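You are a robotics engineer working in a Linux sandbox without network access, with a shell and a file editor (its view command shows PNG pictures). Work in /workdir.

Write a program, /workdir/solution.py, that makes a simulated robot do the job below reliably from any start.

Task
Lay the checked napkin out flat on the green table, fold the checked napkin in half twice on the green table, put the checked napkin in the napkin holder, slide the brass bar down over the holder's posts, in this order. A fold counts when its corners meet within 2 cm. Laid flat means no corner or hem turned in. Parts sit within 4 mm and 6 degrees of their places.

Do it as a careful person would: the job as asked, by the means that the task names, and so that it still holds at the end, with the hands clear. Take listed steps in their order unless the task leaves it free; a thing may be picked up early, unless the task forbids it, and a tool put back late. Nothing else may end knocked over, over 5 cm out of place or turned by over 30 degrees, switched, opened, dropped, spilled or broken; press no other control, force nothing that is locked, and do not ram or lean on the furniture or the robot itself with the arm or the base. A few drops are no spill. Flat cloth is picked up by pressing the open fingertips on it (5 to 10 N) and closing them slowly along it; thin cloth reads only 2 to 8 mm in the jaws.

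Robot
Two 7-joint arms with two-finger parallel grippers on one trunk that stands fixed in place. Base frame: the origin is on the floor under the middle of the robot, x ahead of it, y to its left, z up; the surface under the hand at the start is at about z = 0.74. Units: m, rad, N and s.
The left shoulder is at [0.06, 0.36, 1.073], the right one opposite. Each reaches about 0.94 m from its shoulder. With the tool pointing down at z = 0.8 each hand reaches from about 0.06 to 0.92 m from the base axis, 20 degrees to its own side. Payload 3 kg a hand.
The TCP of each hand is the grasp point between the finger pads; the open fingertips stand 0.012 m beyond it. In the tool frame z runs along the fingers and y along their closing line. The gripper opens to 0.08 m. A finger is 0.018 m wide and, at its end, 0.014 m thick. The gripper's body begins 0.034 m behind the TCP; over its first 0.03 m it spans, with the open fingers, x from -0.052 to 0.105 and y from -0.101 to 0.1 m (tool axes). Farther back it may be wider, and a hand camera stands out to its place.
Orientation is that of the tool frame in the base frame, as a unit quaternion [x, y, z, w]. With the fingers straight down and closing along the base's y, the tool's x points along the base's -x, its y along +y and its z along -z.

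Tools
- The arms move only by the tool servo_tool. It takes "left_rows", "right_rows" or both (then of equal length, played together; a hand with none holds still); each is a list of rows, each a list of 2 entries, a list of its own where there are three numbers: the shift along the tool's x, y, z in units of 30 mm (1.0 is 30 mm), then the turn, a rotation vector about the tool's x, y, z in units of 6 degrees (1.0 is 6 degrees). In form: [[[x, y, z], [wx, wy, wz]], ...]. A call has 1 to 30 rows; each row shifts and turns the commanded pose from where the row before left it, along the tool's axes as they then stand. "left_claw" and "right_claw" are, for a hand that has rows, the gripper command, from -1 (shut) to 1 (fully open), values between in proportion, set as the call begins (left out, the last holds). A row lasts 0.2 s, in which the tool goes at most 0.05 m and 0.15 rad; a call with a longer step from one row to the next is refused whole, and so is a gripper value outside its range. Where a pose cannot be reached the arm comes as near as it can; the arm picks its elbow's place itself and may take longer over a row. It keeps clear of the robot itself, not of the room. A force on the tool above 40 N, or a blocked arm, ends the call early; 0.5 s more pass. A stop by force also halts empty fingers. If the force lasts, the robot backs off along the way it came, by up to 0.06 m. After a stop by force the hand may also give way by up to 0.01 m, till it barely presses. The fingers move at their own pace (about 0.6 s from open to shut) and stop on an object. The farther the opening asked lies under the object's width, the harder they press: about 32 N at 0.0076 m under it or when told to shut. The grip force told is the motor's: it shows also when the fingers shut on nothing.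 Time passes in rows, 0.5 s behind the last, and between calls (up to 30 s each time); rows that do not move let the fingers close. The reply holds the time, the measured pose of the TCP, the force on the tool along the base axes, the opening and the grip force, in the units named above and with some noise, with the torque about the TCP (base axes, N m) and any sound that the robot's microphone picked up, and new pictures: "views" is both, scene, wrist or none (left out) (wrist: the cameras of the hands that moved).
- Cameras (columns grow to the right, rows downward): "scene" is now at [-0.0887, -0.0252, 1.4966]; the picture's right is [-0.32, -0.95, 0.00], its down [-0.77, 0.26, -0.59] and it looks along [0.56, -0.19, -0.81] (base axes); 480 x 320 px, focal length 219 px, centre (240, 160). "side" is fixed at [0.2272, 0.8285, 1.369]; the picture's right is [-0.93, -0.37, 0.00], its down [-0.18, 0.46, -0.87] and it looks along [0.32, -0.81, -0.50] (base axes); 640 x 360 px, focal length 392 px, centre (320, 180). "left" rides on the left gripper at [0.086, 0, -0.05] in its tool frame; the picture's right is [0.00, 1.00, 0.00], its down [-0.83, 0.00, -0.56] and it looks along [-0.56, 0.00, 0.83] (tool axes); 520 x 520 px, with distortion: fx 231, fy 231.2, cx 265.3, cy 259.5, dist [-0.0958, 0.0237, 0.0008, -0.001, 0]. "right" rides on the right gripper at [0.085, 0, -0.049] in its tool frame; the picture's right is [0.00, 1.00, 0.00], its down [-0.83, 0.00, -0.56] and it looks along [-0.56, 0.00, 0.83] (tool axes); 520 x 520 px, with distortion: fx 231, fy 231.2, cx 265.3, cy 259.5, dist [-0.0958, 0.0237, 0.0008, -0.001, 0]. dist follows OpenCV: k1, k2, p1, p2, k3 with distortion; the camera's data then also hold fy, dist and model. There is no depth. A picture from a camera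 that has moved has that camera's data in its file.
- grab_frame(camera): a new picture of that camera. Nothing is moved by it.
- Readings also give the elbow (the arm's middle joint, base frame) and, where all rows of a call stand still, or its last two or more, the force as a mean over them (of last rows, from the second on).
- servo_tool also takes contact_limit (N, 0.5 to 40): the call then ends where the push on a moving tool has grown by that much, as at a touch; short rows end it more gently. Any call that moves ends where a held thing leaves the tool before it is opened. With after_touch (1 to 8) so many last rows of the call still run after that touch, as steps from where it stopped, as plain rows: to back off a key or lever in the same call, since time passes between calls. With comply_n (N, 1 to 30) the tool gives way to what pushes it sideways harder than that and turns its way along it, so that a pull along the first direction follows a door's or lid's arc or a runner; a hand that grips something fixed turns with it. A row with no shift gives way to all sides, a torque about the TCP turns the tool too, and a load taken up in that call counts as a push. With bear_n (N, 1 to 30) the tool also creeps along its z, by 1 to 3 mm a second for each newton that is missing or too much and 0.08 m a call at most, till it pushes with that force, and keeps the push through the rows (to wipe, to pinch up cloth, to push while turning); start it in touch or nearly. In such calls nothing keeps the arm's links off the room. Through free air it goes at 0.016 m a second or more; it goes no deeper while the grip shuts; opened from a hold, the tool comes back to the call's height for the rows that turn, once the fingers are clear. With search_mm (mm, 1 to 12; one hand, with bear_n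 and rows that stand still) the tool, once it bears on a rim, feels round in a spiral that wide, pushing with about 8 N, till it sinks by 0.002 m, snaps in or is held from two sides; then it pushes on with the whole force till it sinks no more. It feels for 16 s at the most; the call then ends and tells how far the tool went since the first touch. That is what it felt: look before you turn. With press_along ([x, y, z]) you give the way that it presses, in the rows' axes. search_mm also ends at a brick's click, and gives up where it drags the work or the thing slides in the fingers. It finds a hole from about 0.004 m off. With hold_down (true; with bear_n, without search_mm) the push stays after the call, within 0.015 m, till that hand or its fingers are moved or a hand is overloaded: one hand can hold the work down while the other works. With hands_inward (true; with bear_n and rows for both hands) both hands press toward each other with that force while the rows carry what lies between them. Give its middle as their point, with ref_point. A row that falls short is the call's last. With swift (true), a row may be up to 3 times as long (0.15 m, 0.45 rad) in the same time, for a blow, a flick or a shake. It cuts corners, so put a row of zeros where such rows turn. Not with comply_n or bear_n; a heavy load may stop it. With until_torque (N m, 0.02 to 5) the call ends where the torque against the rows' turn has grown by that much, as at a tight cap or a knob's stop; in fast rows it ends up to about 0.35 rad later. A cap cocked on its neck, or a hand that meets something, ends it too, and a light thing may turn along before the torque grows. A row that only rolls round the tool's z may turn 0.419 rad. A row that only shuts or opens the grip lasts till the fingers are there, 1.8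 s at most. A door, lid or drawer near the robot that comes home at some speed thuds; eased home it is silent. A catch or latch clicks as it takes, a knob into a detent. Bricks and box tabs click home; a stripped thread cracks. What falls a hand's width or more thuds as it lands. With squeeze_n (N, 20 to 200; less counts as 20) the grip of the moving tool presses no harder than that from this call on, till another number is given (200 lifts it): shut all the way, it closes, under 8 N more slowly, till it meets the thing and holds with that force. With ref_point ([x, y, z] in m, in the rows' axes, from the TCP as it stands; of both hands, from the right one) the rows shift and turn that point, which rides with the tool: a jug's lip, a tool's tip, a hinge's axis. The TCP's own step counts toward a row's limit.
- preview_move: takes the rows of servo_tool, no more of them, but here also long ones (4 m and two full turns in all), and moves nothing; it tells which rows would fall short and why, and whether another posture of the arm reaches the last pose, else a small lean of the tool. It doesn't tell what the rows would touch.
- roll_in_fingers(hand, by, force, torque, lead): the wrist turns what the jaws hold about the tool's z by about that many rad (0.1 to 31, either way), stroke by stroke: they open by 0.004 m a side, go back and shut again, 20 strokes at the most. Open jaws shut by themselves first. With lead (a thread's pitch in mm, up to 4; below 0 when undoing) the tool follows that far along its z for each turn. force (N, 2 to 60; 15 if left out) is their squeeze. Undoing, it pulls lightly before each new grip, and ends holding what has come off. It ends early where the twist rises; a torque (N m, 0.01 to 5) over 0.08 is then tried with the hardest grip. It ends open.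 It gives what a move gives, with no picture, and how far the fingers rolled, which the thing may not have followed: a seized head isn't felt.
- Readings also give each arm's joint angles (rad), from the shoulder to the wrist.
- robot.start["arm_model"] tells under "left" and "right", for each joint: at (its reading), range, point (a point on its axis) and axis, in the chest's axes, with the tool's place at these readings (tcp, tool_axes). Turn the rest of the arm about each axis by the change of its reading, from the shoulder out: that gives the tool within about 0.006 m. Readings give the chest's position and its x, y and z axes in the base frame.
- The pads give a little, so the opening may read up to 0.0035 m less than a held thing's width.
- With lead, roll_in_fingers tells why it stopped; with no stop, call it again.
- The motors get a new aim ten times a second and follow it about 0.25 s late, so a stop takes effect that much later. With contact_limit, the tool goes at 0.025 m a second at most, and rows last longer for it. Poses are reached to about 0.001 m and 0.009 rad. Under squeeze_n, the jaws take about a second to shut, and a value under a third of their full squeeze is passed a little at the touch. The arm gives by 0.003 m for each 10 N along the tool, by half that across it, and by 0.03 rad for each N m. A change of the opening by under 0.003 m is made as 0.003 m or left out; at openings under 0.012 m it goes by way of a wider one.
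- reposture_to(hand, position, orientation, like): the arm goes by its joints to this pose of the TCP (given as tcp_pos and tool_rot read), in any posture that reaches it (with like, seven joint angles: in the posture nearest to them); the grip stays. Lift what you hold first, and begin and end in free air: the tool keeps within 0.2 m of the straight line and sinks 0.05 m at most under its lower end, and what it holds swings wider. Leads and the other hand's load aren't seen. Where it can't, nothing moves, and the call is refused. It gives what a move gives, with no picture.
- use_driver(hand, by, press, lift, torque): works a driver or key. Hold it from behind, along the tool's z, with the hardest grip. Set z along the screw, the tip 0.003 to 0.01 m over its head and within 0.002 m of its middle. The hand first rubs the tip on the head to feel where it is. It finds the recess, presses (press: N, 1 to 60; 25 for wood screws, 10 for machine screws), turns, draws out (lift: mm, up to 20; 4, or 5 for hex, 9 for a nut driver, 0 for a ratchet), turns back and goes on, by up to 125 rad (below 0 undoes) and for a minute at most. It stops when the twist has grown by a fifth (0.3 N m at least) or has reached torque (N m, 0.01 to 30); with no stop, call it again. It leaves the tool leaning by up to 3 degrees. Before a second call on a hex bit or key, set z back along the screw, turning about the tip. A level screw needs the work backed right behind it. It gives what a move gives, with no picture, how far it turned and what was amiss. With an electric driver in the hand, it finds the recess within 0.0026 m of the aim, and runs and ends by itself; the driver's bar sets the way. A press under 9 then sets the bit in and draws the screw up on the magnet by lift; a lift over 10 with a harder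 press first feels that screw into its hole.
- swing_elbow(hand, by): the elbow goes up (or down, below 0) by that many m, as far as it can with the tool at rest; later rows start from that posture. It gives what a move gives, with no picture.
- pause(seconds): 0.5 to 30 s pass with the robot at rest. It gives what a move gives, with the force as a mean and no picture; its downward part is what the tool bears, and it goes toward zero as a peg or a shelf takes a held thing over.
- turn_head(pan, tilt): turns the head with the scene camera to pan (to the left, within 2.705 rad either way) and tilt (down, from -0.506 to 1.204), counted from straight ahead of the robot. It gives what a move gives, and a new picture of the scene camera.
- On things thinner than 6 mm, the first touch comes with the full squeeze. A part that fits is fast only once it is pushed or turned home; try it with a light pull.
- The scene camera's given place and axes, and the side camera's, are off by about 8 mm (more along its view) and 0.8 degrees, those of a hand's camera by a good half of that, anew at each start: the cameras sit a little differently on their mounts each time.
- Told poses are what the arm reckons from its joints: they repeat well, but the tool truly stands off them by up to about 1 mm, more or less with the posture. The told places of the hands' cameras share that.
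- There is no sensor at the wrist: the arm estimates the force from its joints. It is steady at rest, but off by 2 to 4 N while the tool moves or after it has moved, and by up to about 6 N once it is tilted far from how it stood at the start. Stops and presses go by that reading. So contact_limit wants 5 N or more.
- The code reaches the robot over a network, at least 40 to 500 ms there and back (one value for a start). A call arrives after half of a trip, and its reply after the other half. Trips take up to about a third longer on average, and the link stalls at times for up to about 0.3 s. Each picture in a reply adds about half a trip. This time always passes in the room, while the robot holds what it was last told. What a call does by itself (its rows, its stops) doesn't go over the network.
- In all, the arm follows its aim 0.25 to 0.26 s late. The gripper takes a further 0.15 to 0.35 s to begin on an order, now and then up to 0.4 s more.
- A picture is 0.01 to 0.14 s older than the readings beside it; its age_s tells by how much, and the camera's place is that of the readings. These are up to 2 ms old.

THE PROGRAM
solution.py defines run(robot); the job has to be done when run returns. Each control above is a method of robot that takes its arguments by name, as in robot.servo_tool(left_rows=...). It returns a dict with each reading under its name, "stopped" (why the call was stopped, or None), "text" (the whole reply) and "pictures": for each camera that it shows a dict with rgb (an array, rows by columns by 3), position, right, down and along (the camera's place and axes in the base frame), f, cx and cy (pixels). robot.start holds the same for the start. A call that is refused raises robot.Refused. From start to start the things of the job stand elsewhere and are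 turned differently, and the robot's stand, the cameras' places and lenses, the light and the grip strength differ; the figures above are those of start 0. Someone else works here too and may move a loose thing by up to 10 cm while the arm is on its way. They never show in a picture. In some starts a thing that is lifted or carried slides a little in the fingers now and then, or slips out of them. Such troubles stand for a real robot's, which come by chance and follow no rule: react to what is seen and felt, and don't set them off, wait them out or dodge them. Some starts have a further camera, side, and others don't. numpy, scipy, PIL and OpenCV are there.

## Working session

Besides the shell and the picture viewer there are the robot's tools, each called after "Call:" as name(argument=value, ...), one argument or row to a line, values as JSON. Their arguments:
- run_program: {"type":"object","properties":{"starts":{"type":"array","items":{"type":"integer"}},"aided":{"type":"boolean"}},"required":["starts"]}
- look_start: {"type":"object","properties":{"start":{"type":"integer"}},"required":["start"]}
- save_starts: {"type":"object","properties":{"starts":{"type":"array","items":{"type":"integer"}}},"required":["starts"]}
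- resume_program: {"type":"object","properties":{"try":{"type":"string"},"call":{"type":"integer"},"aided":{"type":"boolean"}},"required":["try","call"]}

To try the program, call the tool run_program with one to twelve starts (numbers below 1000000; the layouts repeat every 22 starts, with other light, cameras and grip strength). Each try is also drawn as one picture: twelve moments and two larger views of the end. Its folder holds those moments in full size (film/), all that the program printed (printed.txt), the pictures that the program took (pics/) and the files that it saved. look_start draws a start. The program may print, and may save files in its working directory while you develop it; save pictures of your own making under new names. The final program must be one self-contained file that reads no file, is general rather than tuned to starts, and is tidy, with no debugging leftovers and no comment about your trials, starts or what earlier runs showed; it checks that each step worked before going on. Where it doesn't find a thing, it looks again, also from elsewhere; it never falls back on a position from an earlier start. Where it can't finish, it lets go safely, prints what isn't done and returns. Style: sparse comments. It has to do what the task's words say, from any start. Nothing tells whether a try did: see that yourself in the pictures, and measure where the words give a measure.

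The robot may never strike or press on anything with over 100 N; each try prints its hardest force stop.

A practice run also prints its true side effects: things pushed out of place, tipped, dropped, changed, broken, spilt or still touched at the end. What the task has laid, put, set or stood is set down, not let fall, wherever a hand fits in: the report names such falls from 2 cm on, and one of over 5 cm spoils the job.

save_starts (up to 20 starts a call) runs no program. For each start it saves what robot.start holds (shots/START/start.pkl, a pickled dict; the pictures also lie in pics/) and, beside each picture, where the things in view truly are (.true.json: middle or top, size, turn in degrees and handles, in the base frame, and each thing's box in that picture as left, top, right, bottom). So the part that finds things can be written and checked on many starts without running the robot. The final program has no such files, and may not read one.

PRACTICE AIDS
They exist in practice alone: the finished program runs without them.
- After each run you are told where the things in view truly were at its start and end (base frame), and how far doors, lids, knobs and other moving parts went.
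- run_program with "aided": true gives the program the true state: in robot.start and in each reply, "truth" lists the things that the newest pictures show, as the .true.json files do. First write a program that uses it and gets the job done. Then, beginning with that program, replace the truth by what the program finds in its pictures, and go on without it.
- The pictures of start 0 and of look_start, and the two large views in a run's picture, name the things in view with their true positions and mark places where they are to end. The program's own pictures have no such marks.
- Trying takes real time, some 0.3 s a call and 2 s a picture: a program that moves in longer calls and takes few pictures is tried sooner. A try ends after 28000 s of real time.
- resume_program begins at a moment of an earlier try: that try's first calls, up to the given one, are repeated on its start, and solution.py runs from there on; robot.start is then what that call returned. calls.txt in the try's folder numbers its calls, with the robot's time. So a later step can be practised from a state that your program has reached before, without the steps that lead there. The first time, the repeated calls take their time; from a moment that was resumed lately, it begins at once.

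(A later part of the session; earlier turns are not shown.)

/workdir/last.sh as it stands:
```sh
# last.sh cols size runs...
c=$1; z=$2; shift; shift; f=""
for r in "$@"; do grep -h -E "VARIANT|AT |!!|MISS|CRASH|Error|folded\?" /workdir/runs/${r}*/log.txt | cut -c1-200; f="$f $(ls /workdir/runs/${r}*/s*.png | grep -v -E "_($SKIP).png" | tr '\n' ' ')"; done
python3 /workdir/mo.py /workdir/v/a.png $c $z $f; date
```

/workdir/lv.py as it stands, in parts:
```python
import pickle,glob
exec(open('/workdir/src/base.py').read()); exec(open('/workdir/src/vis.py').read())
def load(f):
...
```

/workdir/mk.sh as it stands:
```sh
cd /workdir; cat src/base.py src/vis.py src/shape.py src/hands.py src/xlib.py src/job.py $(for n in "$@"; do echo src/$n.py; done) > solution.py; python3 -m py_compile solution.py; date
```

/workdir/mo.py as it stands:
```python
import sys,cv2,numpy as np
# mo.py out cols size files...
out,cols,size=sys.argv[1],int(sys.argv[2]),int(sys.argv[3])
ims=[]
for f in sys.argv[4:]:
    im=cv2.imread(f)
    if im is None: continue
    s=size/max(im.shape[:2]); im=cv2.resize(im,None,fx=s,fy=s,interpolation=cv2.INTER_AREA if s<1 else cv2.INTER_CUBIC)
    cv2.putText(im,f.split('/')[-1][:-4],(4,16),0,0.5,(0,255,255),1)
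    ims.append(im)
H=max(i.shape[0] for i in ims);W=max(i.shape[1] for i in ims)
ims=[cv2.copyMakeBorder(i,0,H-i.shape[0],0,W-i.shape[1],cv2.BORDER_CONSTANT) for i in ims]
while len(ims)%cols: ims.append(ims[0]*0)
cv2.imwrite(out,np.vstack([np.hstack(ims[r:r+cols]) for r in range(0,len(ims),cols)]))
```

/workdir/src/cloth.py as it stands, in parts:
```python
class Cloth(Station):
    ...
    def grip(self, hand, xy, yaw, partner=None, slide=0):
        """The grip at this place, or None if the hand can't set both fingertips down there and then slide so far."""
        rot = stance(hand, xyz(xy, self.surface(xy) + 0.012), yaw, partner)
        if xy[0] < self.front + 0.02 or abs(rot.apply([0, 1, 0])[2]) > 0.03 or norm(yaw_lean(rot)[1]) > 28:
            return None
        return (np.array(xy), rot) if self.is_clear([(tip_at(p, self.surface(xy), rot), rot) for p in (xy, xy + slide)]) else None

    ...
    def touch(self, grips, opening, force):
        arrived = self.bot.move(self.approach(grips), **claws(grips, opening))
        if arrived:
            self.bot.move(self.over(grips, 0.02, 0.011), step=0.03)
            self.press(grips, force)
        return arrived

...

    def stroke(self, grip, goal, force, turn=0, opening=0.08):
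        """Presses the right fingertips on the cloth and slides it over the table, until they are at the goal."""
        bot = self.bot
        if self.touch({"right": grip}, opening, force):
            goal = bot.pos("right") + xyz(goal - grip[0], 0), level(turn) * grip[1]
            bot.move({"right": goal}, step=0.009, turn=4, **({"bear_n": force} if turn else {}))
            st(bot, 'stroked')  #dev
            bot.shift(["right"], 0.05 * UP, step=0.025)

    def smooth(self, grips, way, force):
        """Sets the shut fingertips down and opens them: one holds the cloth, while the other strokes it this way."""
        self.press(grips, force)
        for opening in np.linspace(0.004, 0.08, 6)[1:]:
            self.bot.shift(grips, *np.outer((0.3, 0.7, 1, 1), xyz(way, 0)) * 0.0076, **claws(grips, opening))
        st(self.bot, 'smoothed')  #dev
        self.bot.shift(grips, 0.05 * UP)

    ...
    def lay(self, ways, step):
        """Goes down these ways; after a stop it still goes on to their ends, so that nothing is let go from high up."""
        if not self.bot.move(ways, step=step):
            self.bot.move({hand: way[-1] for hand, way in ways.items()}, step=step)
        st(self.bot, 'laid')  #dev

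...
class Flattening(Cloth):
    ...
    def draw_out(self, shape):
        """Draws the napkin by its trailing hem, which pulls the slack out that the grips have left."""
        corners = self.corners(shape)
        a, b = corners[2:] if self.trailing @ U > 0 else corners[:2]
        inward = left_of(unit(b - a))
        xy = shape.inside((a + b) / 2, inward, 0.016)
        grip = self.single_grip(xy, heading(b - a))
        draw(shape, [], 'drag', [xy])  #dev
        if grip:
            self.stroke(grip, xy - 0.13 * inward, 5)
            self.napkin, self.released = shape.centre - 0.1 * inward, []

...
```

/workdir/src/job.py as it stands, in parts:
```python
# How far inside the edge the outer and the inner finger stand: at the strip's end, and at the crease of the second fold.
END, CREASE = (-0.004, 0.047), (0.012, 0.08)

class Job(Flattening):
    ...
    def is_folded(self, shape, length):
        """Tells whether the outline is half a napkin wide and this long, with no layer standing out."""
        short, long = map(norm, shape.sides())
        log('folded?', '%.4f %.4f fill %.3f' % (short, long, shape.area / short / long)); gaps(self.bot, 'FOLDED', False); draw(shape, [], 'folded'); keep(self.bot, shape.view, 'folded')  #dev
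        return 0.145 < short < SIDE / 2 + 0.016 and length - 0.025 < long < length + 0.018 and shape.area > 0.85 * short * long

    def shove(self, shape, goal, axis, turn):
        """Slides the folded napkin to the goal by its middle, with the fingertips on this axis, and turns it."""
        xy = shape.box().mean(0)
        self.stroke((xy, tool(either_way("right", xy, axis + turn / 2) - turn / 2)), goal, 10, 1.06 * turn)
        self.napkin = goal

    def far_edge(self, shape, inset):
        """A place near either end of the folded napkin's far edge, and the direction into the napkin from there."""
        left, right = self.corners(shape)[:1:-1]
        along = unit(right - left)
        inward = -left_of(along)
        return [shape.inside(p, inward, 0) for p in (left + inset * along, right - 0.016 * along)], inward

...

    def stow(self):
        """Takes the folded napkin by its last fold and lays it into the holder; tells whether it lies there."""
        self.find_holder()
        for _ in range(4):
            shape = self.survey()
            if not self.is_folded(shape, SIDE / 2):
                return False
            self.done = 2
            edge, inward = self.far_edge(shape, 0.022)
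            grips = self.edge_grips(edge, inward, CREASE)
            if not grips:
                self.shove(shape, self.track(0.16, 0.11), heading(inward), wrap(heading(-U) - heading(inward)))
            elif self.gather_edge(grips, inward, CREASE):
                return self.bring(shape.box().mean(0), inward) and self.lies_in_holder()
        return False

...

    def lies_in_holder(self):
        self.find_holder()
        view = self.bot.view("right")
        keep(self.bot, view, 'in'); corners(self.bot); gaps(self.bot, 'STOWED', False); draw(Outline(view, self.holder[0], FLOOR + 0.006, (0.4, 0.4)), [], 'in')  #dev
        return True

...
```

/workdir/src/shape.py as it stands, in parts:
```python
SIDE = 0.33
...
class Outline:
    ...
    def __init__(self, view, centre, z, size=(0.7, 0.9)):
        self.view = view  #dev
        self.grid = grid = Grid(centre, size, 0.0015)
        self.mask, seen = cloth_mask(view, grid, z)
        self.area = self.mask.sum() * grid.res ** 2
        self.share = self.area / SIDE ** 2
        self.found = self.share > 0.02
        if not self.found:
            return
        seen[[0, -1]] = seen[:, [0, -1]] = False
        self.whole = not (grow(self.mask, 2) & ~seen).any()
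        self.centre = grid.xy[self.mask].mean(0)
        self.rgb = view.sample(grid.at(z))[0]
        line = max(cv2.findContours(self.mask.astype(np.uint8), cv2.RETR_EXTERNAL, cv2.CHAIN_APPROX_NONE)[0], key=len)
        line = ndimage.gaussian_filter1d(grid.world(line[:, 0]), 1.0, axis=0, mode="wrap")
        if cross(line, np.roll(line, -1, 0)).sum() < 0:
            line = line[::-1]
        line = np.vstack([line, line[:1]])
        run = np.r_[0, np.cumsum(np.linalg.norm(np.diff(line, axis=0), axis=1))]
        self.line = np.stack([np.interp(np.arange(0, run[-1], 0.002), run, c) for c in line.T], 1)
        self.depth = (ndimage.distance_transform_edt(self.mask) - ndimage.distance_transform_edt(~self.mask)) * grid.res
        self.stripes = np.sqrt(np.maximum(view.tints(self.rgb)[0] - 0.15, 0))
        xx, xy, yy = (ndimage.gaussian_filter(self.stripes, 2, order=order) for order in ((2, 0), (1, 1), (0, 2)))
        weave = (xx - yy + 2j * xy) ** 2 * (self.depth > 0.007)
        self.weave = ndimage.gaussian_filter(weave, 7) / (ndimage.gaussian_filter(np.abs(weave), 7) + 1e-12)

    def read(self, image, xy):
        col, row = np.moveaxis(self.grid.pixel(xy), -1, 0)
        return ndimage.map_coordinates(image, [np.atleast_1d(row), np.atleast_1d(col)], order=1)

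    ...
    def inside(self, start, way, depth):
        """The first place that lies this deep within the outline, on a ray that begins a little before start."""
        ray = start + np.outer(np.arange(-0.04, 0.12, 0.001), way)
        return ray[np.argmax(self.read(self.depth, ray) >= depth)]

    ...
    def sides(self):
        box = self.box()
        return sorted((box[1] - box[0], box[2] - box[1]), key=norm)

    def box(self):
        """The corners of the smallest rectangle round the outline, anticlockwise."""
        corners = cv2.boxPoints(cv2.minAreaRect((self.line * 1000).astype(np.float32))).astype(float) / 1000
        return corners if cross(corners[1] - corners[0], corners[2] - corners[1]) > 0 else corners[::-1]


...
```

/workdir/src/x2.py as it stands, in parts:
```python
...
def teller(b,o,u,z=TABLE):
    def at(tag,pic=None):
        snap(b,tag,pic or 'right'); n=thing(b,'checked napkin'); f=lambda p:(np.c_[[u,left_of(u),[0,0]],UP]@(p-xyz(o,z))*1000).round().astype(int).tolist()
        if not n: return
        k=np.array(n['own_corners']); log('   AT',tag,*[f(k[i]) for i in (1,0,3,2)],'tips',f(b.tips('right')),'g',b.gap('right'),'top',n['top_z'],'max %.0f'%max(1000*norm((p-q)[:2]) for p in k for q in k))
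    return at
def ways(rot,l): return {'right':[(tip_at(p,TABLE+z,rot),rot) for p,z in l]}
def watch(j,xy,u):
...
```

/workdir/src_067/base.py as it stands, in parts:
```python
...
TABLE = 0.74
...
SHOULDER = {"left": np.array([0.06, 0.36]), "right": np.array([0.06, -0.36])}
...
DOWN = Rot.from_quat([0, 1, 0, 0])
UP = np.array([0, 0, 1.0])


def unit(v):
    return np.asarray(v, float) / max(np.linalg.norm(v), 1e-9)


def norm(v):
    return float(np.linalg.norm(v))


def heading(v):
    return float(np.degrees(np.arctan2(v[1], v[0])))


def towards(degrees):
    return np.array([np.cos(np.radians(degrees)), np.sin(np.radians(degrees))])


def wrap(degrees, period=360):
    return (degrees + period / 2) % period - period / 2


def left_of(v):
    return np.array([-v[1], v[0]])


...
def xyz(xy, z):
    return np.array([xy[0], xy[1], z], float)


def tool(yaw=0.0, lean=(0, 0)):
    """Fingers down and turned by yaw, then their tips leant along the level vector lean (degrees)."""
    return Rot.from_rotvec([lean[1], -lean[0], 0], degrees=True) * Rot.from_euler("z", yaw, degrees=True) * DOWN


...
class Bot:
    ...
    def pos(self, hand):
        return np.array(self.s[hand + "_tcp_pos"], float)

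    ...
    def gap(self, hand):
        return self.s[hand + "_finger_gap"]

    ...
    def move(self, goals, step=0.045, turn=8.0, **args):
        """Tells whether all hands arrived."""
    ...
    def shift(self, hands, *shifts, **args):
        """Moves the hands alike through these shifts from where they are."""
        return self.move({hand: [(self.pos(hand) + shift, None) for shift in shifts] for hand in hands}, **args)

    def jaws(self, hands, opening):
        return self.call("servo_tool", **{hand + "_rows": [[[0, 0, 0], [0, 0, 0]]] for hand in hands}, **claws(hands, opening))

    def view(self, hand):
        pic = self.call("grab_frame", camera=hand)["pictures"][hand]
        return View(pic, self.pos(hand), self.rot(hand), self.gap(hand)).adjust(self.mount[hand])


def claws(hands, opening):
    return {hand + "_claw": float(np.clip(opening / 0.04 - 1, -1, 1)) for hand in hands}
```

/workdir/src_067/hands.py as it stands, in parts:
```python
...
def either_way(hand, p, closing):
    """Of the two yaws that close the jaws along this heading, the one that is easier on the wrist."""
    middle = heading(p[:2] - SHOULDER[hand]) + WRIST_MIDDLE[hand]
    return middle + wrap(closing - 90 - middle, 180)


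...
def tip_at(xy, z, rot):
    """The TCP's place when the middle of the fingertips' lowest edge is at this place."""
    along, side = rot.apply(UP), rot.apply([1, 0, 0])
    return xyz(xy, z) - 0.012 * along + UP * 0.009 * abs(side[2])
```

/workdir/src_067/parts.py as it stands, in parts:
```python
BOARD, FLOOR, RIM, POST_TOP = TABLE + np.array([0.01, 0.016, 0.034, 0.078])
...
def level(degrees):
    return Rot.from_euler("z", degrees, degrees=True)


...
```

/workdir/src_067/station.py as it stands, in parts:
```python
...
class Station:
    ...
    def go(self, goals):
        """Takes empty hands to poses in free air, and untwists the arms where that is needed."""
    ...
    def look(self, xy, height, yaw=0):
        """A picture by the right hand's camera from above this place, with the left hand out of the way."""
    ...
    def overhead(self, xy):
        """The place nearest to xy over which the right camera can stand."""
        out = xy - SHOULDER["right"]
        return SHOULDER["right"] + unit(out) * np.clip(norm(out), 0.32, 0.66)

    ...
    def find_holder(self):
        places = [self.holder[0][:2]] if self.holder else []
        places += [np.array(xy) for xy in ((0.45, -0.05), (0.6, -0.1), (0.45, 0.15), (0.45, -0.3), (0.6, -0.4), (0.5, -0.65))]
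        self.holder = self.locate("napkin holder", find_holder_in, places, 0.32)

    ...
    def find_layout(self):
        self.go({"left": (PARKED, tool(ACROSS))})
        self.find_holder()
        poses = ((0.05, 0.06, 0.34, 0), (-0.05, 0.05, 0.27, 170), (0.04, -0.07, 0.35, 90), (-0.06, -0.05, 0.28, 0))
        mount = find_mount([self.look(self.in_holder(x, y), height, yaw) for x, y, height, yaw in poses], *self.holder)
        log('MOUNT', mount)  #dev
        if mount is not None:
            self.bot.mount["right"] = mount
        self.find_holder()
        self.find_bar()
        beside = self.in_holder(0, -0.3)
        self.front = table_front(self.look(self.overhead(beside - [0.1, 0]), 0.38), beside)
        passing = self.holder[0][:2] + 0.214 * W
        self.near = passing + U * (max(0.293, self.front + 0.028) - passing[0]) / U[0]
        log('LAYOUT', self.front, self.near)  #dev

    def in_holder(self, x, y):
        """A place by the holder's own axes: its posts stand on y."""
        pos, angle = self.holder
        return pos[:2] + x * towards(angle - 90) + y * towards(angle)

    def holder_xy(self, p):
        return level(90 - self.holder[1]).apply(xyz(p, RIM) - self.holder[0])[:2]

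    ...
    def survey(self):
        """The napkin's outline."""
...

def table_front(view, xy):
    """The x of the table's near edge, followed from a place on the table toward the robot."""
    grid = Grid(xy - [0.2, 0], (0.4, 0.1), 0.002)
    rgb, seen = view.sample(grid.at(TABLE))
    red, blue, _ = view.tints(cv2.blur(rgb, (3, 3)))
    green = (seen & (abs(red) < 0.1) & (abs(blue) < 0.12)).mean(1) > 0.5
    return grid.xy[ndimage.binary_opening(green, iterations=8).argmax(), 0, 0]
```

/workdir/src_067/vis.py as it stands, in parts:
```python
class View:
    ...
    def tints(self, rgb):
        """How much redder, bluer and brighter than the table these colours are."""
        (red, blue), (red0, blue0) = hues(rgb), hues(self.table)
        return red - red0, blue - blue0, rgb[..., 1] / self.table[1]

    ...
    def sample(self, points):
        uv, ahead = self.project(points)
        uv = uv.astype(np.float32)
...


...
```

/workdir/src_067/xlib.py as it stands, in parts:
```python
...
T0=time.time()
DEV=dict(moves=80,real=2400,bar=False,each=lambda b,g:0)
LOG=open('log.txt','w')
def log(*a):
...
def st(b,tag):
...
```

```bash
cd /workdir; SKIP="xx" sh last.sh 8 205 088 089
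```

```text
=== VARIANT behind(j); low(j,irons=((0,0,-1,6),))
   AT start [330, -78, -15] [339, -75, -15] [335, -72, -6] [332, -71, -6] tips [265, -25, 281] g 0.0801 top 0.755 max 9
   AT lift [345, -76, -15] [354, -73, -15] [350, -70, -6] [346, -70, -7] tips [229, -1, 10] g 0.0084 top 0.789 max 9
   AT wall [237, -69, -15] [245, -66, -15] [220, -64, -7] [200, -77, -12] tips [90, 0, 26] g 0.0063 top 0.806 max 46
   AT half [176, -67, -15] [184, -64, -15] [159, -64, -9] [145, -77, 11] tips [30, 0, 17] g 0.0063 top 0.796 max 41
   AT laid [114, -63, 24] [117, -64, 28] [96, -61, 17] [79, -75, 12] tips [-39, 1, 12] g 0.0063 top 0.792 max 40
   AT free [114, -63, 24] [117, -64, 28] [96, -61, 17] [79, -75, 12] tips [-39, 0, 72] g 0.0497 top 0.784 max 40
   AT iron [113, -63, 24] [116, -64, 28] [97, -61, 17] [82, -74, 10] tips [-37, 0, 50] g 0.0798 top 0.784 max 35
folded? 0.2174 0.2208 fill 0.897
   AT end [113, -63, 24] [116, -64, 28] [97, -61, 17] [82, -74, 10] tips [65, -1, 281] g 0.0798 top 0.784 max 35
=== VARIANT behind(j); low(j,span=(-.004,.07),x_end=-.025,irons=((.01,0,-1,6),))
   AT start [330, -77, -15] [339, -75, -15] [335, -71, -6] [332, -70, -6] tips [264, -25, 281] g 0.0801 top 0.755 max 9
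   AT lift [351, -80, -15] [360, -78, -15] [355, -73, -6] [347, -70, -9] tips [250, 0, 11] g 0.0038 top 0.799 max 15
   AT wall [196, -86, -15] [201, -84, -15] [191, -79, -5] [180, -79, -10] tips [90, -1, 26] g 0.0038 top 0.814 max 22
   AT half [136, -82, -13] [137, -84, -12] [134, -80, 6] [123, -81, 16] tips [30, 0, 17] g 0.0038 top 0.804 max 14
   AT laid [95, -87, 5] [95, -89, 6] [82, -83, 12] [70, -84, 7] tips [-25, 0, 12] g 0.0042 top 0.799 max 25
   AT free [95, -87, 5] [95, -89, 6] [82, -84, 12] [70, -85, 7] tips [-26, 0, 71] g 0.0504 top 0.789 max 25
   AT iron [94, -87, 3] [95, -89, 4] [61, -82, 9] [42, -86, 5] tips [-27, -1, 51] g 0.0801 top 0.776 max 53
folded? 0.2235 0.2240 fill 0.866
   AT end [94, -87, 3] [95, -89, 4] [61, -82, 9] [42, -86, 5] tips [64, 0, 281] g 0.0801 top 0.776 max 53
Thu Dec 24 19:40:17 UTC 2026
```

View /workdir/v/a.png

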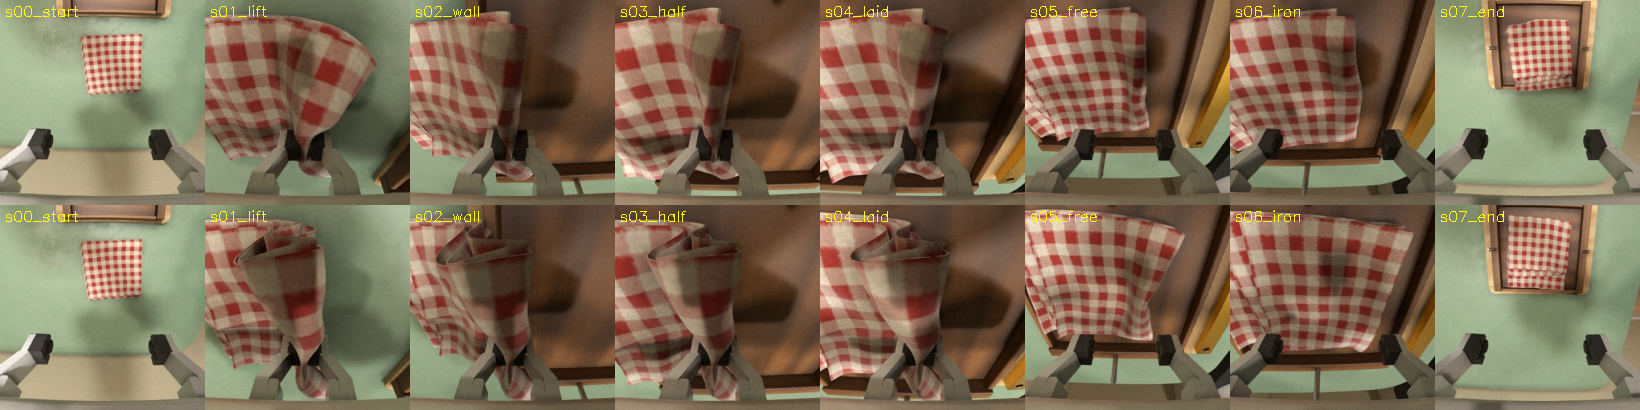

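```bash
cd /workdir; cp -r src src_089; python3 - <<'E'
import re
def sub(f,a,b,n=1):
    s=open(f).read(); assert s.count(a)>=1,(f,a); open(f,'w').write(s.replace(a,b) if n==0 else s.replace(a,b,n))
def cut(f,a,b,new):
    s=open(f).read(); i=s.index(a); k=s.index(b,i); open(f,'w').write(s[:i]+new+s[k:])
cut('src/cloth.py','    def stroke(','    def smooth(','''    def stroke(self, hand, grip, goal, force, turn=0):
        """Presses the open fingertips on the cloth and slides it over the table, until they are at the goal."""
        bot = self.bot
        if self.touch({hand: grip}, 0.08, force):
            goal = bot.pos(hand) + xyz(goal - grip[0], 0), level(turn) * grip[1]
            bot.move({hand: goal}, step=0.009, turn=4, **({"bear_n": force} if turn else {}))
            st(bot, 'stroked')  #dev
            bot.shift([hand], 0.05 * UP, step=0.025)

''')
sub('src/cloth.py','self.stroke(grip, xy - 0.13 * inward, 5)','self.stroke("right", grip, xy - 0.13 * inward, 5)')
cut('src/job.py','    def shove(','    def far_edge(','''    def shove(self, hand, shape, goal, turn):
        """Slides the folded napkin's middle to the goal, and turns it."""
        middle, axis = shape.box().mean(0), heading(shape.sides()[1])
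        off = sum(unit(out) * (np.clip(norm(out), 0.46, 0.74) - norm(out)) for out in (middle, goal) - SHOULDER[hand])
        off = unit(off) * min(norm(off), 0.03)
        yaw = either_way(hand, (middle + goal) / 2, axis + turn / 2) - turn / 2
        self.stroke(hand, (middle + off, tool(yaw)), goal + norm(off) * towards(heading(off) + turn), 10, 1.06 * turn)
        self.napkin = goal

''')
cut('src/job.py','    def stow(','    def lies_in_holder(','''    def stow(self, facing):
        """Slides the napkin, whose last fold faces this way, out over the table's left end and takes it from there."""
        self.find_holder()
        end = None
        for _ in range(8):
            shape = self.survey()
            if not self.is_folded(shape, SIDE / 2):
                return False
            self.done = 2
            middle, facing = shape.box().mean(0), facing + wrap(heading(shape.sides()[1]) - facing, 90)
            x, y = self.holder_xy(middle)
            if y < -0.02 and norm(middle - SHOULDER["left"]) > 0.76:
                hand, goal = "right", self.in_holder(0.26, 0 if x > 0.2 else min(y, -0.3))
                turn = wrap(90 - facing + 45, 90) - 45
            else:
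                end = end or table_edge(shape.view, self.in_holder(0.26, 0.17), Y) @ Y
                crease = shape.inside(middle + SIDE / 4 * towards(facing), -towards(facing), 0)
                hand, goal, turn = "left", np.array([self.in_holder(0.25, 0)[0], end + OVERHANG - SIDE / 4]), wrap(90 - facing)
                log('   end %.4f over %.4f turn %.1f' % (end, crease[1] - end, turn))  #dev
                if abs(crease[1] - end - OVERHANG) < 0.008 and abs(turn) < 5:
                    return self.clamp(crease, facing) and self.bring() and self.lies_in_holder()
            self.shove(hand, shape, goal, turn)
            facing += turn
        return False

    def clamp(self, crease, facing):
        """Grips the fold that stands out over the table, with one finger above it and one below."""
        bot, out = self.bot, towards(facing)
        rot, tips = tool(facing - 90, -55 * out), xyz(crease - 0.026 * out, TABLE + 0.003)
        p = tips - rot.apply(0.012 * UP)
        self.go({"left": (p + xyz(0.05 * out, 0.12), rot), "right": (np.array([0.45, -0.3, TABLE + 0.3]), tool())})
        bot.move({"left": (p + xyz(0.05 * out, 0), rot)}, step=0.025, **claws(["left"], 0.07))
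        DEV['at']('before')  #dev
        if bot.move({"left": (p, rot)}, step=0.005, contact_limit=8):
            DEV['at']('in')  #dev
            for opening in (0.04, 0.02, 0):
                bot.jaws(["left"], opening)
        DEV['at']('shut')  #dev
        way = [(p + xyz(-s * out, z), tool(facing - 90, -lean * out)) for s, z, lean in ((0.01, 0.04, 40), (0.04, 0.11, 15), (0.08, 0.23, 0))]
        return bot.move({"left": way}, step=0.015, turn=4)

    def bring(self):
        """Lays what hangs from the left hand into the holder, trailing toward the robot."""
        bot, ahead = self.bot, towards(self.holder[1] - 90)
        way = []
        for x, z, lean in ((0.1, 0.23, 0), (-0.11, 0.23, 0), (-0.11, 0.165, 0), (-0.095, 0.142, 0), (-0.065, 0.122, 5),
                           (-0.02, 0.082, 15), (0.03, 0.038, 25), (0.06, 0.012, 30)):
            rot = tool(heading(ahead) - 90, -lean * ahead)
            way.append((tip_at(self.in_holder(x, 0), FLOOR + z, rot), rot))
        bot.move({"left": way[:2]}, step=0.025)
        DEV['at']('hang')  #dev
        self.lay({"left": way[2:]}, 0.015)
        DEV['at']('laid')  #dev
        bot.jaws(["left"], 0.025)
        bot.shift(["left"], xyz(0.012 * ahead, 0.015), xyz(0.035 * ahead, 0.07), step=0.012)
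        DEV['at']('free')  #dev
        self.napkin = self.in_holder(0, 0)
        return True

''')
sub('src/job.py','END, CREASE = (-0.004, 0.047), (0.012, 0.08)','END, OVERHANG = (-0.004, 0.047), 0.036')
s=open('src/station.py').read(); i=s.index('def table_front(')
s=s[:i]+'''def table_edge(view, xy, way):
    """Where the table ends, followed this way from a place on it."""
    ray = xy + np.outer(np.arange(0, 0.4, 0.001), way)
    band = ray[:, None] + np.outer(np.linspace(-0.15, 0.15, 100), left_of(way))
    rgb, seen = view.sample(np.dstack([band, np.full(band.shape[:2], TABLE)]))
    red, blue, _ = view.tints(cv2.blur(rgb, (3, 3)))
    green = (seen & (abs(red) < 0.1) & (abs(blue) < 0.12)).mean(1) > 0.25
    return ray[::-1][ndimage.binary_opening(green, iterations=15)[::-1].argmax()]
'''
s=s.replace('table_front(self.look(self.overhead(beside - [0.1, 0]), 0.38), beside)','table_edge(self.look(self.overhead(beside - [0.1, 0]), 0.38), beside, -X)[0]')
open('src/station.py','w').write(s)
sub('src/base.py','UP = np.array([0, 0, 1.0])','UP = np.array([0, 0, 1.0])\nX, Y = np.eye(2)')
sub('src/shape.py','        self.view = view  #dev\n        self.grid = grid','        self.view = view\n        self.grid = grid')
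sub('src/xlib.py','each=lambda b,g:0','each=lambda b,g:0,at=lambda tag:0')
s=open('src/x2.py').read(); i=s.index('def ways(')
s=s[:i].replace("pic or 'right'","pic or 'left'").replace("b.tips('right')),'g',b.gap('right')","b.tips('left')),'g',b.gap('left')")+'''def stow(j,facing=30):
    at=teller(j.bot,j.in_holder(0,0),X,FLOOR); DEV['at']=at; j.stow(facing); at('end')
'''
open('src/x2.py','w').write(s)
E
python3 mk.py x2 guard; sh q.sh 'stow(j)'
```

```text
(no output)
```

Call:
resume_program(
  try="068_start2",
  call=298,
  aided=true,
)

```text
start 2: the program ran to its end; ended at 746 s after 63 calls; force stops 0; side effects: none; picture: runs/090_start2/film.png
truly, at the start (base frame, m): checked napkin middle [0.547, -0.731, 0.76], its own corners [[0.65, -0.701, 0.741], [0.567, -0.777, 0.741], [0.573, -0.781, 0.778], [0.492, -0.62, 0.741]], 26% lying open; green table top [0.596, -0.3, 0.74], turned -90.0 degrees; napkin holder top [0.442, -0.02, 0.756], turned -90.0 degrees; brass bar middle [0.277, -0.02, 0.757], turned -90.0 degrees; napkin holder middle [0.442, -0.02, 0.784], turned -90.0 degrees; slim maple board middle [0.405, -0.02, 0.745], turned -90.0 degrees
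truly, at the end (base frame, m): checked napkin middle [0.699, -0.018, 0.743], its own corners [[0.615, 0.061, 0.741], [0.625, 0.063, 0.741], [0.636, 0.059, 0.747], [0.62, 0.058, 0.75]], 27% lying open; green table top [0.596, -0.3, 0.74], turned -90.0 degrees; napkin holder top [0.442, -0.02, 0.756], turned -90.0 degrees; brass bar middle [0.277, -0.02, 0.757], turned -90.0 degrees; napkin holder middle [0.442, -0.02, 0.784], turned -90.0 degrees; slim maple board middle [0.405, -0.02, 0.745], turned -90.0 degrees
```

```bash
cd /workdir; SKIP="xx" sh last.sh 6 270 090; grep -E "end |GAPS|REPOS" runs/090*/log.txt | cut -c1-60; python3 mo.py v/a.png 6 270 runs/090*/d*.png runs/090*/s*.png
```

```text
=== VARIANT stow(j)
folded? 0.1734 0.1752 fill 0.970
folded? 0.1710 0.1768 fill 0.963
folded? 0.1705 0.1784 fill 0.959
   !! 27 servo_tool 689.7 left hand out of reach, approached as far as the arm can: row 11 (row 11: the arm would meet the other arm; short by 0.023 m and 0.017 rad)
   !! 30 servo_tool 695.8 right hand out of reach, approached as far as the arm can: row 6 (row 6: the arm is stretched; short by 0.024 m and 0.0 rad)
   !! 31 servo_tool 697.1 right hand out of reach, approached as far as the arm can: row 2 (row 2: the arm is stretched; short by 0.02 m and 0.0 rad)
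folded? 0.1700 0.1785 fill 0.964
   !! 33 servo_tool 700.7 left hand out of reach, approached as far as the arm can: row 10 (row 10: the arm would meet the other arm; short by 0.011 m and 0.017 rad)
   !! 36 servo_tool 706.3 right hand out of reach, approached as far as the arm can: row 6 (row 6: the arm is stretched; short by 0.025 m and 0.0 rad)
   !! 37 servo_tool 707.5 right hand out of reach, approached as far as the arm can: row 2 (row 2: the arm is stretched; short by 0.02 m and 0.0 rad)
folded? 0.1710 0.1784 fill 0.958
   !! 39 servo_tool 711.1 left hand out of reach, approached as far as the arm can: row 10 (row 10: the arm would meet the other arm; short by 0.009 m and 0.017 rad)
   !! 42 servo_tool 717.5 right hand out of reach, approached as far as the arm can: row 6 (row 6: the arm is stretched; short by 0.023 m and 0.0 rad)
   !! 43 servo_tool 719.4 right hand out of reach, approached as far as the arm can: row 2 (row 2: the arm is stretched; short by 0.02 m and 0.0 rad)
folded? 0.1716 0.1769 fill 0.963
   !! 45 servo_tool 723.0 left hand out of reach, approached as far as the arm can: row 10 (row 10: the arm would meet the other arm; short by 0.008 m and 0.017 rad)
   !! 48 servo_tool 729.4 right hand out of reach, approached as far as the arm can: row 6 (row 6: the arm is stretched; short by 0.025 m and 0.0 rad)
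   !! 49 servo_tool 730.6 right hand out of reach, approached as far as the arm can: row 2 (row 2: the arm is stretched; short by 0.021 m and 0.0 rad)
folded? 0.1709 0.1785 fill 0.956
   !! 51 servo_tool 735.0 left hand out of reach, approached as far as the arm can: row 10 (row 10: the arm would meet the other arm; short by 0.013 m and 0.017 rad)
   !! 54 servo_tool 740.9 right hand out of reach, approached as far as the arm can: row 6 (row 6: the arm is stretched; short by 0.025 m and 0.0 rad)
   !! 55 servo_tool 742.1 right hand out of reach, approached as far as the arm can: row 2 (row 2: the arm is stretched; short by 0.021 m and 0.0 rad)
folded? 0.1710 0.1782 fill 0.959
   !! 57 servo_tool 745.7 left hand out of reach, approached as far as the arm can: row 10 (row 10: the arm would meet the other arm; short by 0.013 m and 0.017 rad)
   AT end [184, 82, -15] [174, 80, -15] [179, 77, -6] [195, 78, -9] tips [201, 81, 131] g 0.0801 top 0.756 max 21
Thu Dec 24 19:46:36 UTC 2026
   GAPS FOLDED max 9 10[9, -2, 0] 20[6, 4, 9] 21[-4, 6, 9] 3
   GAPS FOLDED max 21 10[9, 2, 0] 20[18, 11, 7] 21[9, 9, 7] 
   GAPS FOLDED max 21 10[10, 3, 0] 20[17, 12, 6] 21[8, 9, 6]
   end 0.2986 over -0.3165 turn 90.0
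REPOSTURE right [ 0.695 -0.029  1.084] [ 0.708 -0.044  1.088
   GAPS FOLDED max 21 10[10, 3, 0] 20[17, 12, 6] 21[8, 9, 6]
   end 0.2986 over -0.2317 turn 0.0
REPOSTURE right [ 0.695 -0.031  1.082] [ 0.709 -0.045  1.088
   GAPS FOLDED max 21 10[10, 3, 0] 20[17, 12, 6] 21[8, 9, 6]
   end 0.2986 over -0.2324 turn 0.0
REPOSTURE right [ 0.696 -0.031  1.084] [ 0.709 -0.045  1.088
   GAPS FOLDED max 21 10[10, 3, 0] 20[17, 12, 6] 21[8, 9, 6]
   end 0.2986 over -0.2316 turn 0.4
REPOSTURE right [ 0.694 -0.029  1.082] [ 0.708 -0.044  1.088
   GAPS FOLDED max 21 10[10, 3, 0] 20[17, 12, 6] 21[8, 9, 6]
   end 0.2986 over -0.2325 turn 0.0
REPOSTURE right [ 0.695 -0.029  1.083] [ 0.709 -0.045  1.088
   GAPS FOLDED max 21 10[10, 3, 0] 20[17, 12, 6] 21[8, 9, 6]
   end 0.2986 over -0.2326 turn 0.0
   AT end [184, 82, -15] [174, 80, -15] [179, 77, -6] [195, 
```

View /workdir/v/a.png

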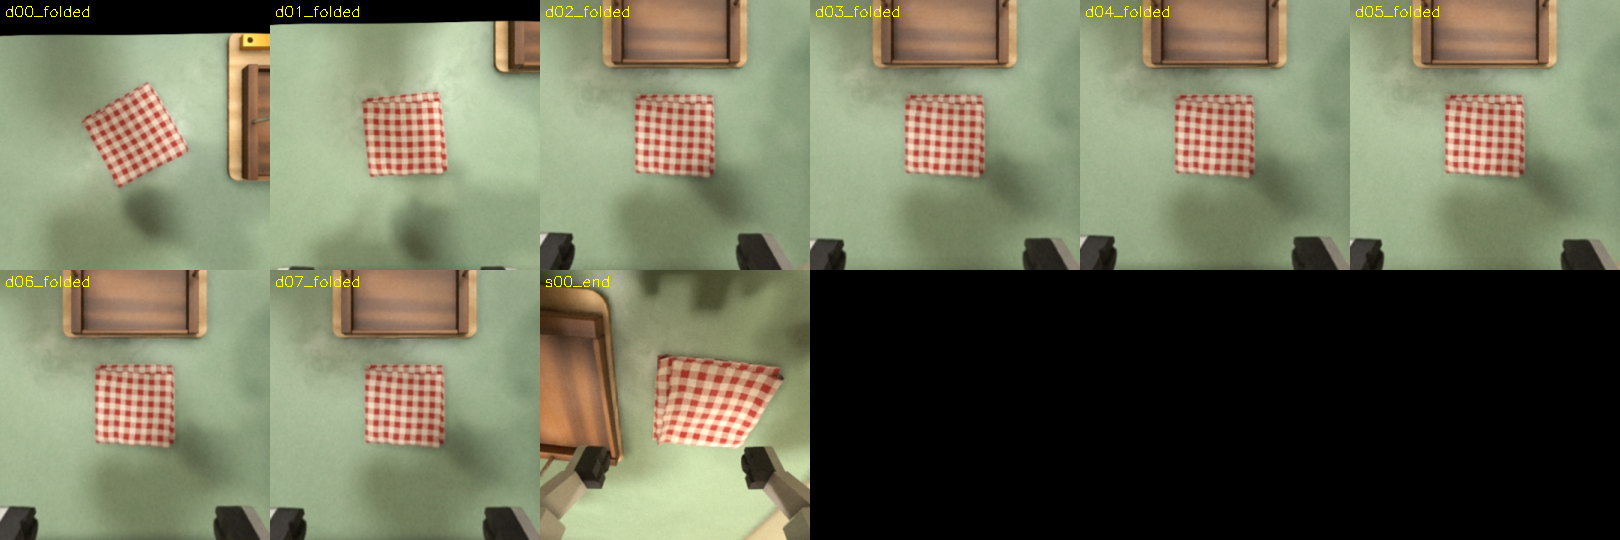

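```bash
cd /workdir; wc -l src/*; cat src/base.py src/hands.py
```

```text
  169 src/base.py
  325 src/cloth.py
    5 src/guard.py
   31 src/hands.py
  301 src/job.py
  127 src/parts.py
  121 src/shape.py
  151 src/station.py
  113 src/vis.py
    3 src/x1.py
   23 src/x2.py
   20 src/xgrip.py
   52 src/xlib.py
   45 src/xpinch.py
 1486 total
import itertools

import cv2
import numpy as np
from scipy import ndimage, optimize
from scipy.spatial.transform import Rotation as Rot

TABLE = 0.74
HANDS = ("left", "right")
SHOULDER = {"left": np.array([0.06, 0.36]), "right": np.array([0.06, -0.36])}
SHOULDER_HEIGHT = 1.073
WRIST_MIDDLE = {"left": -45.0, "right": 45.0}
DOWN = Rot.from_quat([0, 1, 0, 0])
UP = np.array([0, 0, 1.0])
X, Y = np.eye(2)


def unit(v):
    return np.asarray(v, float) / max(np.linalg.norm(v), 1e-9)


def norm(v):
    return float(np.linalg.norm(v))


def heading(v):
    return float(np.degrees(np.arctan2(v[1], v[0])))


def towards(degrees):
    return np.array([np.cos(np.radians(degrees)), np.sin(np.radians(degrees))])


def wrap(degrees, period=360):
    return (degrees + period / 2) % period - period / 2


def left_of(v):
    return np.array([-v[1], v[0]])


def cross(a, b):
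    return a[..., 0] * b[..., 1] - a[..., 1] * b[..., 0]


def xyz(xy, z):
    return np.array([xy[0], xy[1], z], float)


def tool(yaw=0.0, lean=(0, 0)):
    """Fingers down and turned by yaw, then their tips leant along the level vector lean (degrees)."""
    return Rot.from_rotvec([lean[1], -lean[0], 0], degrees=True) * Rot.from_euler("z", yaw, degrees=True) * DOWN


def yaw_lean(rot):
    z = rot.apply(UP)
    lean = unit(z[:2]) * np.degrees(np.arccos(np.clip(-z[2], -1, 1)))
    upright = Rot.from_rotvec([-lean[1], lean[0], 0], degrees=True) * rot
    return heading(-upright.apply([1, 0, 0])), lean


def wrist_yaw(hand, xy, yaw):
    """The value of yaw, modulo 360, that lies within the last joint's travel at this place."""
    middle = heading(xy[:2] - SHOULDER[hand]) + WRIST_MIDDLE[hand]
    return middle + wrap(yaw - middle)


class Bot:
    def __init__(self, robot):
        self.robot = robot
        self.s = dict(robot.start)
        self.mount = {hand: np.zeros(6) for hand in HANDS}

    def call(self, name, **args):
        reply = getattr(self.robot, name)(**args)
        self.s.update(reply)
        return reply

    def pos(self, hand):
        return np.array(self.s[hand + "_tcp_pos"], float)

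    def rot(self, hand):
        return Rot.from_quat(self.s[hand + "_tool_rot"])

    def tips(self, hand):
        return self.pos(hand) + self.rot(hand).apply(0.012 * UP)

    def roll(self, hand):
        return self.rot(hand).apply([0, 1, 0])[2]

    def gap(self, hand):
        return self.s[hand + "_finger_gap"]

    def force(self, hand):
        return np.array(self.s[hand + "_contact_force"], float)

    def rows(self, hand, poses, scale=1):
        p, r = self.pos(hand), self.rot(hand)
        rows = []
        for q, s in poses:
            shift, turn = r.inv().apply(q - p), (r.inv() * s).as_rotvec()
            shift *= min(1, 0.0495 * scale / max(norm(shift), 1e-9))
            turn *= min(1, 0.148 * scale / max(norm(turn), 1e-9))
            rows.append([(shift / 0.03).tolist(), (turn / np.radians(6)).tolist()])
            p, r = p + r.apply(shift), r * Rot.from_rotvec(turn)
        return rows

    def paths(self, goals, step, turn):
        """Poses, equally many for each hand, through its list of (position, rotation), where None keeps what was."""
        legs = {}
        for hand, way in goals.items():
            p, r = self.pos(hand), self.rot(hand)
            legs[hand] = []
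            for q, s in way if isinstance(way, list) else [way]:
                q, s = p if q is None else np.array(q, float), r if s is None else s
                (yaw0, lean0), (yaw1, lean1) = yaw_lean(r), yaw_lean(s)
                spin = wrist_yaw(hand, q, yaw1) - wrist_yaw(hand, p, yaw0)
                legs[hand].append((np.r_[p, yaw0, lean0], np.r_[q - p, spin, lean1 - lean0]))
                p, r = q, s
        paths = {hand: [] for hand in goals}
        for leg in zip(*legs.values()):
            n = int(np.ceil(max(max(norm(d[:3]) / step, norm(d[3:]) / turn, 1) for _, d in leg)))
            for hand, (a, d) in zip(goals, leg):
                paths[hand] += [(v[:3], tool(v[3], v[4:])) for v in a + np.outer(np.arange(1, n + 1) / n, d)]
        return paths

    def move(self, goals, step=0.045, turn=8.0, **args):
        """Tells whether all hands arrived."""
        paths = self.paths(goals, step, turn)
        for i in range(0, max(map(len, paths.values())), 30):
            reply = self.call("servo_tool", **{h + "_rows": self.rows(h, p[i:i + 30]) for h, p in paths.items()}, **args)
            if reply["stopped"] or any(norm(self.pos(h) - p[i:i + 30][-1][0]) > 0.015 for h, p in paths.items()):
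                return False
        return True

    def can(self, goals):
        """Tells, without moving, whether all hands would arrive."""
        rows = {hand + "_rows": self.rows(hand, path[:30], 20) for hand, path in self.paths(goals, 0.15, 30).items()}
        try:
            reply = self.robot.preview_move(**rows)
        except self.robot.Refused:
            return False
        if "fall short" in reply["text"]: log('   PREVIEW', reply["text"][:130])  #dev
        return "fall short" not in reply["text"]

    def reposture(self, hand, p, rot):
        """Goes to this pose by the joints, with the elbow up."""
        out, sense = heading(p[:2] - SHOULDER[hand]), 1 if hand == "right" else -1
        like = np.radians([sense * out, 0, 0, 115, 0, 65, sense * (out - wrist_yaw(hand, p, yaw_lean(rot)[0]))])
        try:
            self.call("reposture_to", hand=hand, position=list(p), orientation=rot.as_quat().tolist(), like=like.tolist())
        except self.robot.Refused:
            return False
        return True

    def shift(self, hands, *shifts, **args):
        """Moves the hands alike through these shifts from where they are."""
        return self.move({hand: [(self.pos(hand) + shift, None) for shift in shifts] for hand in hands}, **args)

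    def jaws(self, hands, opening):
        return self.call("servo_tool", **{hand + "_rows": [[[0, 0, 0], [0, 0, 0]]] for hand in hands}, **claws(hands, opening))

    def view(self, hand):
        pic = self.call("grab_frame", camera=hand)["pictures"][hand]
        return View(pic, self.pos(hand), self.rot(hand), self.gap(hand)).adjust(self.mount[hand])


def claws(hands, opening):
    return {hand + "_claw": float(np.clip(opening / 0.04 - 1, -1, 1)) for hand in hands}


def comfortable(hand, p, yaw):
    """The yaw nearest to this one that leaves the last joint some room at p."""
    middle = heading(p[:2] - SHOULDER[hand]) + WRIST_MIDDLE[hand]
    return middle + float(np.clip(wrap(yaw - middle), -138, 138))


def either_way(hand, p, closing):
    """Of the two yaws that close the jaws along this heading, the one that is easier on the wrist."""
    middle = heading(p[:2] - SHOULDER[hand]) + WRIST_MIDDLE[hand]
    return middle + wrap(closing - 90 - middle, 180)


def stance(hand, p, yaw, partner=None):
    """The rotation at p with this yaw. The wrist leans away from a partner hand, and as far as the arm's span asks."""
    wanted = 0 if partner is None else 17 * np.sign((partner[:2] - p[:2]) @ towards(yaw))
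    degrees = np.array(sorted(range(-50, 51), key=abs))
    leans = np.r_[np.outer(wanted + degrees[:55], towards(yaw)), np.outer(degrees, unit(p[:2] - SHOULDER[hand]))]
    angles = np.radians(np.linalg.norm(leans, axis=1))
    fingers = np.c_[np.radians(leans) * np.sinc(angles / np.pi)[:, None], -np.cos(angles)]
    shoulder = xyz(SHOULDER[hand], SHOULDER_HEIGHT) - p
    spans = np.hypot(np.linalg.norm(np.cross(fingers, shoulder), axis=1) - 0.088, fingers @ shoulder + 0.207)
    possible = (spans > 0.245) & (spans < 0.686)
    return tool(yaw, leans[possible.argmax() if possible.any() else -1])


def tip_at(xy, z, rot):
    """The TCP's place when the middle of the fingertips' lowest edge is at this place."""
    along, side = rot.apply(UP), rot.apply([1, 0, 0])
    return xyz(xy, z) - 0.012 * along + UP * 0.009 * abs(side[2])
```

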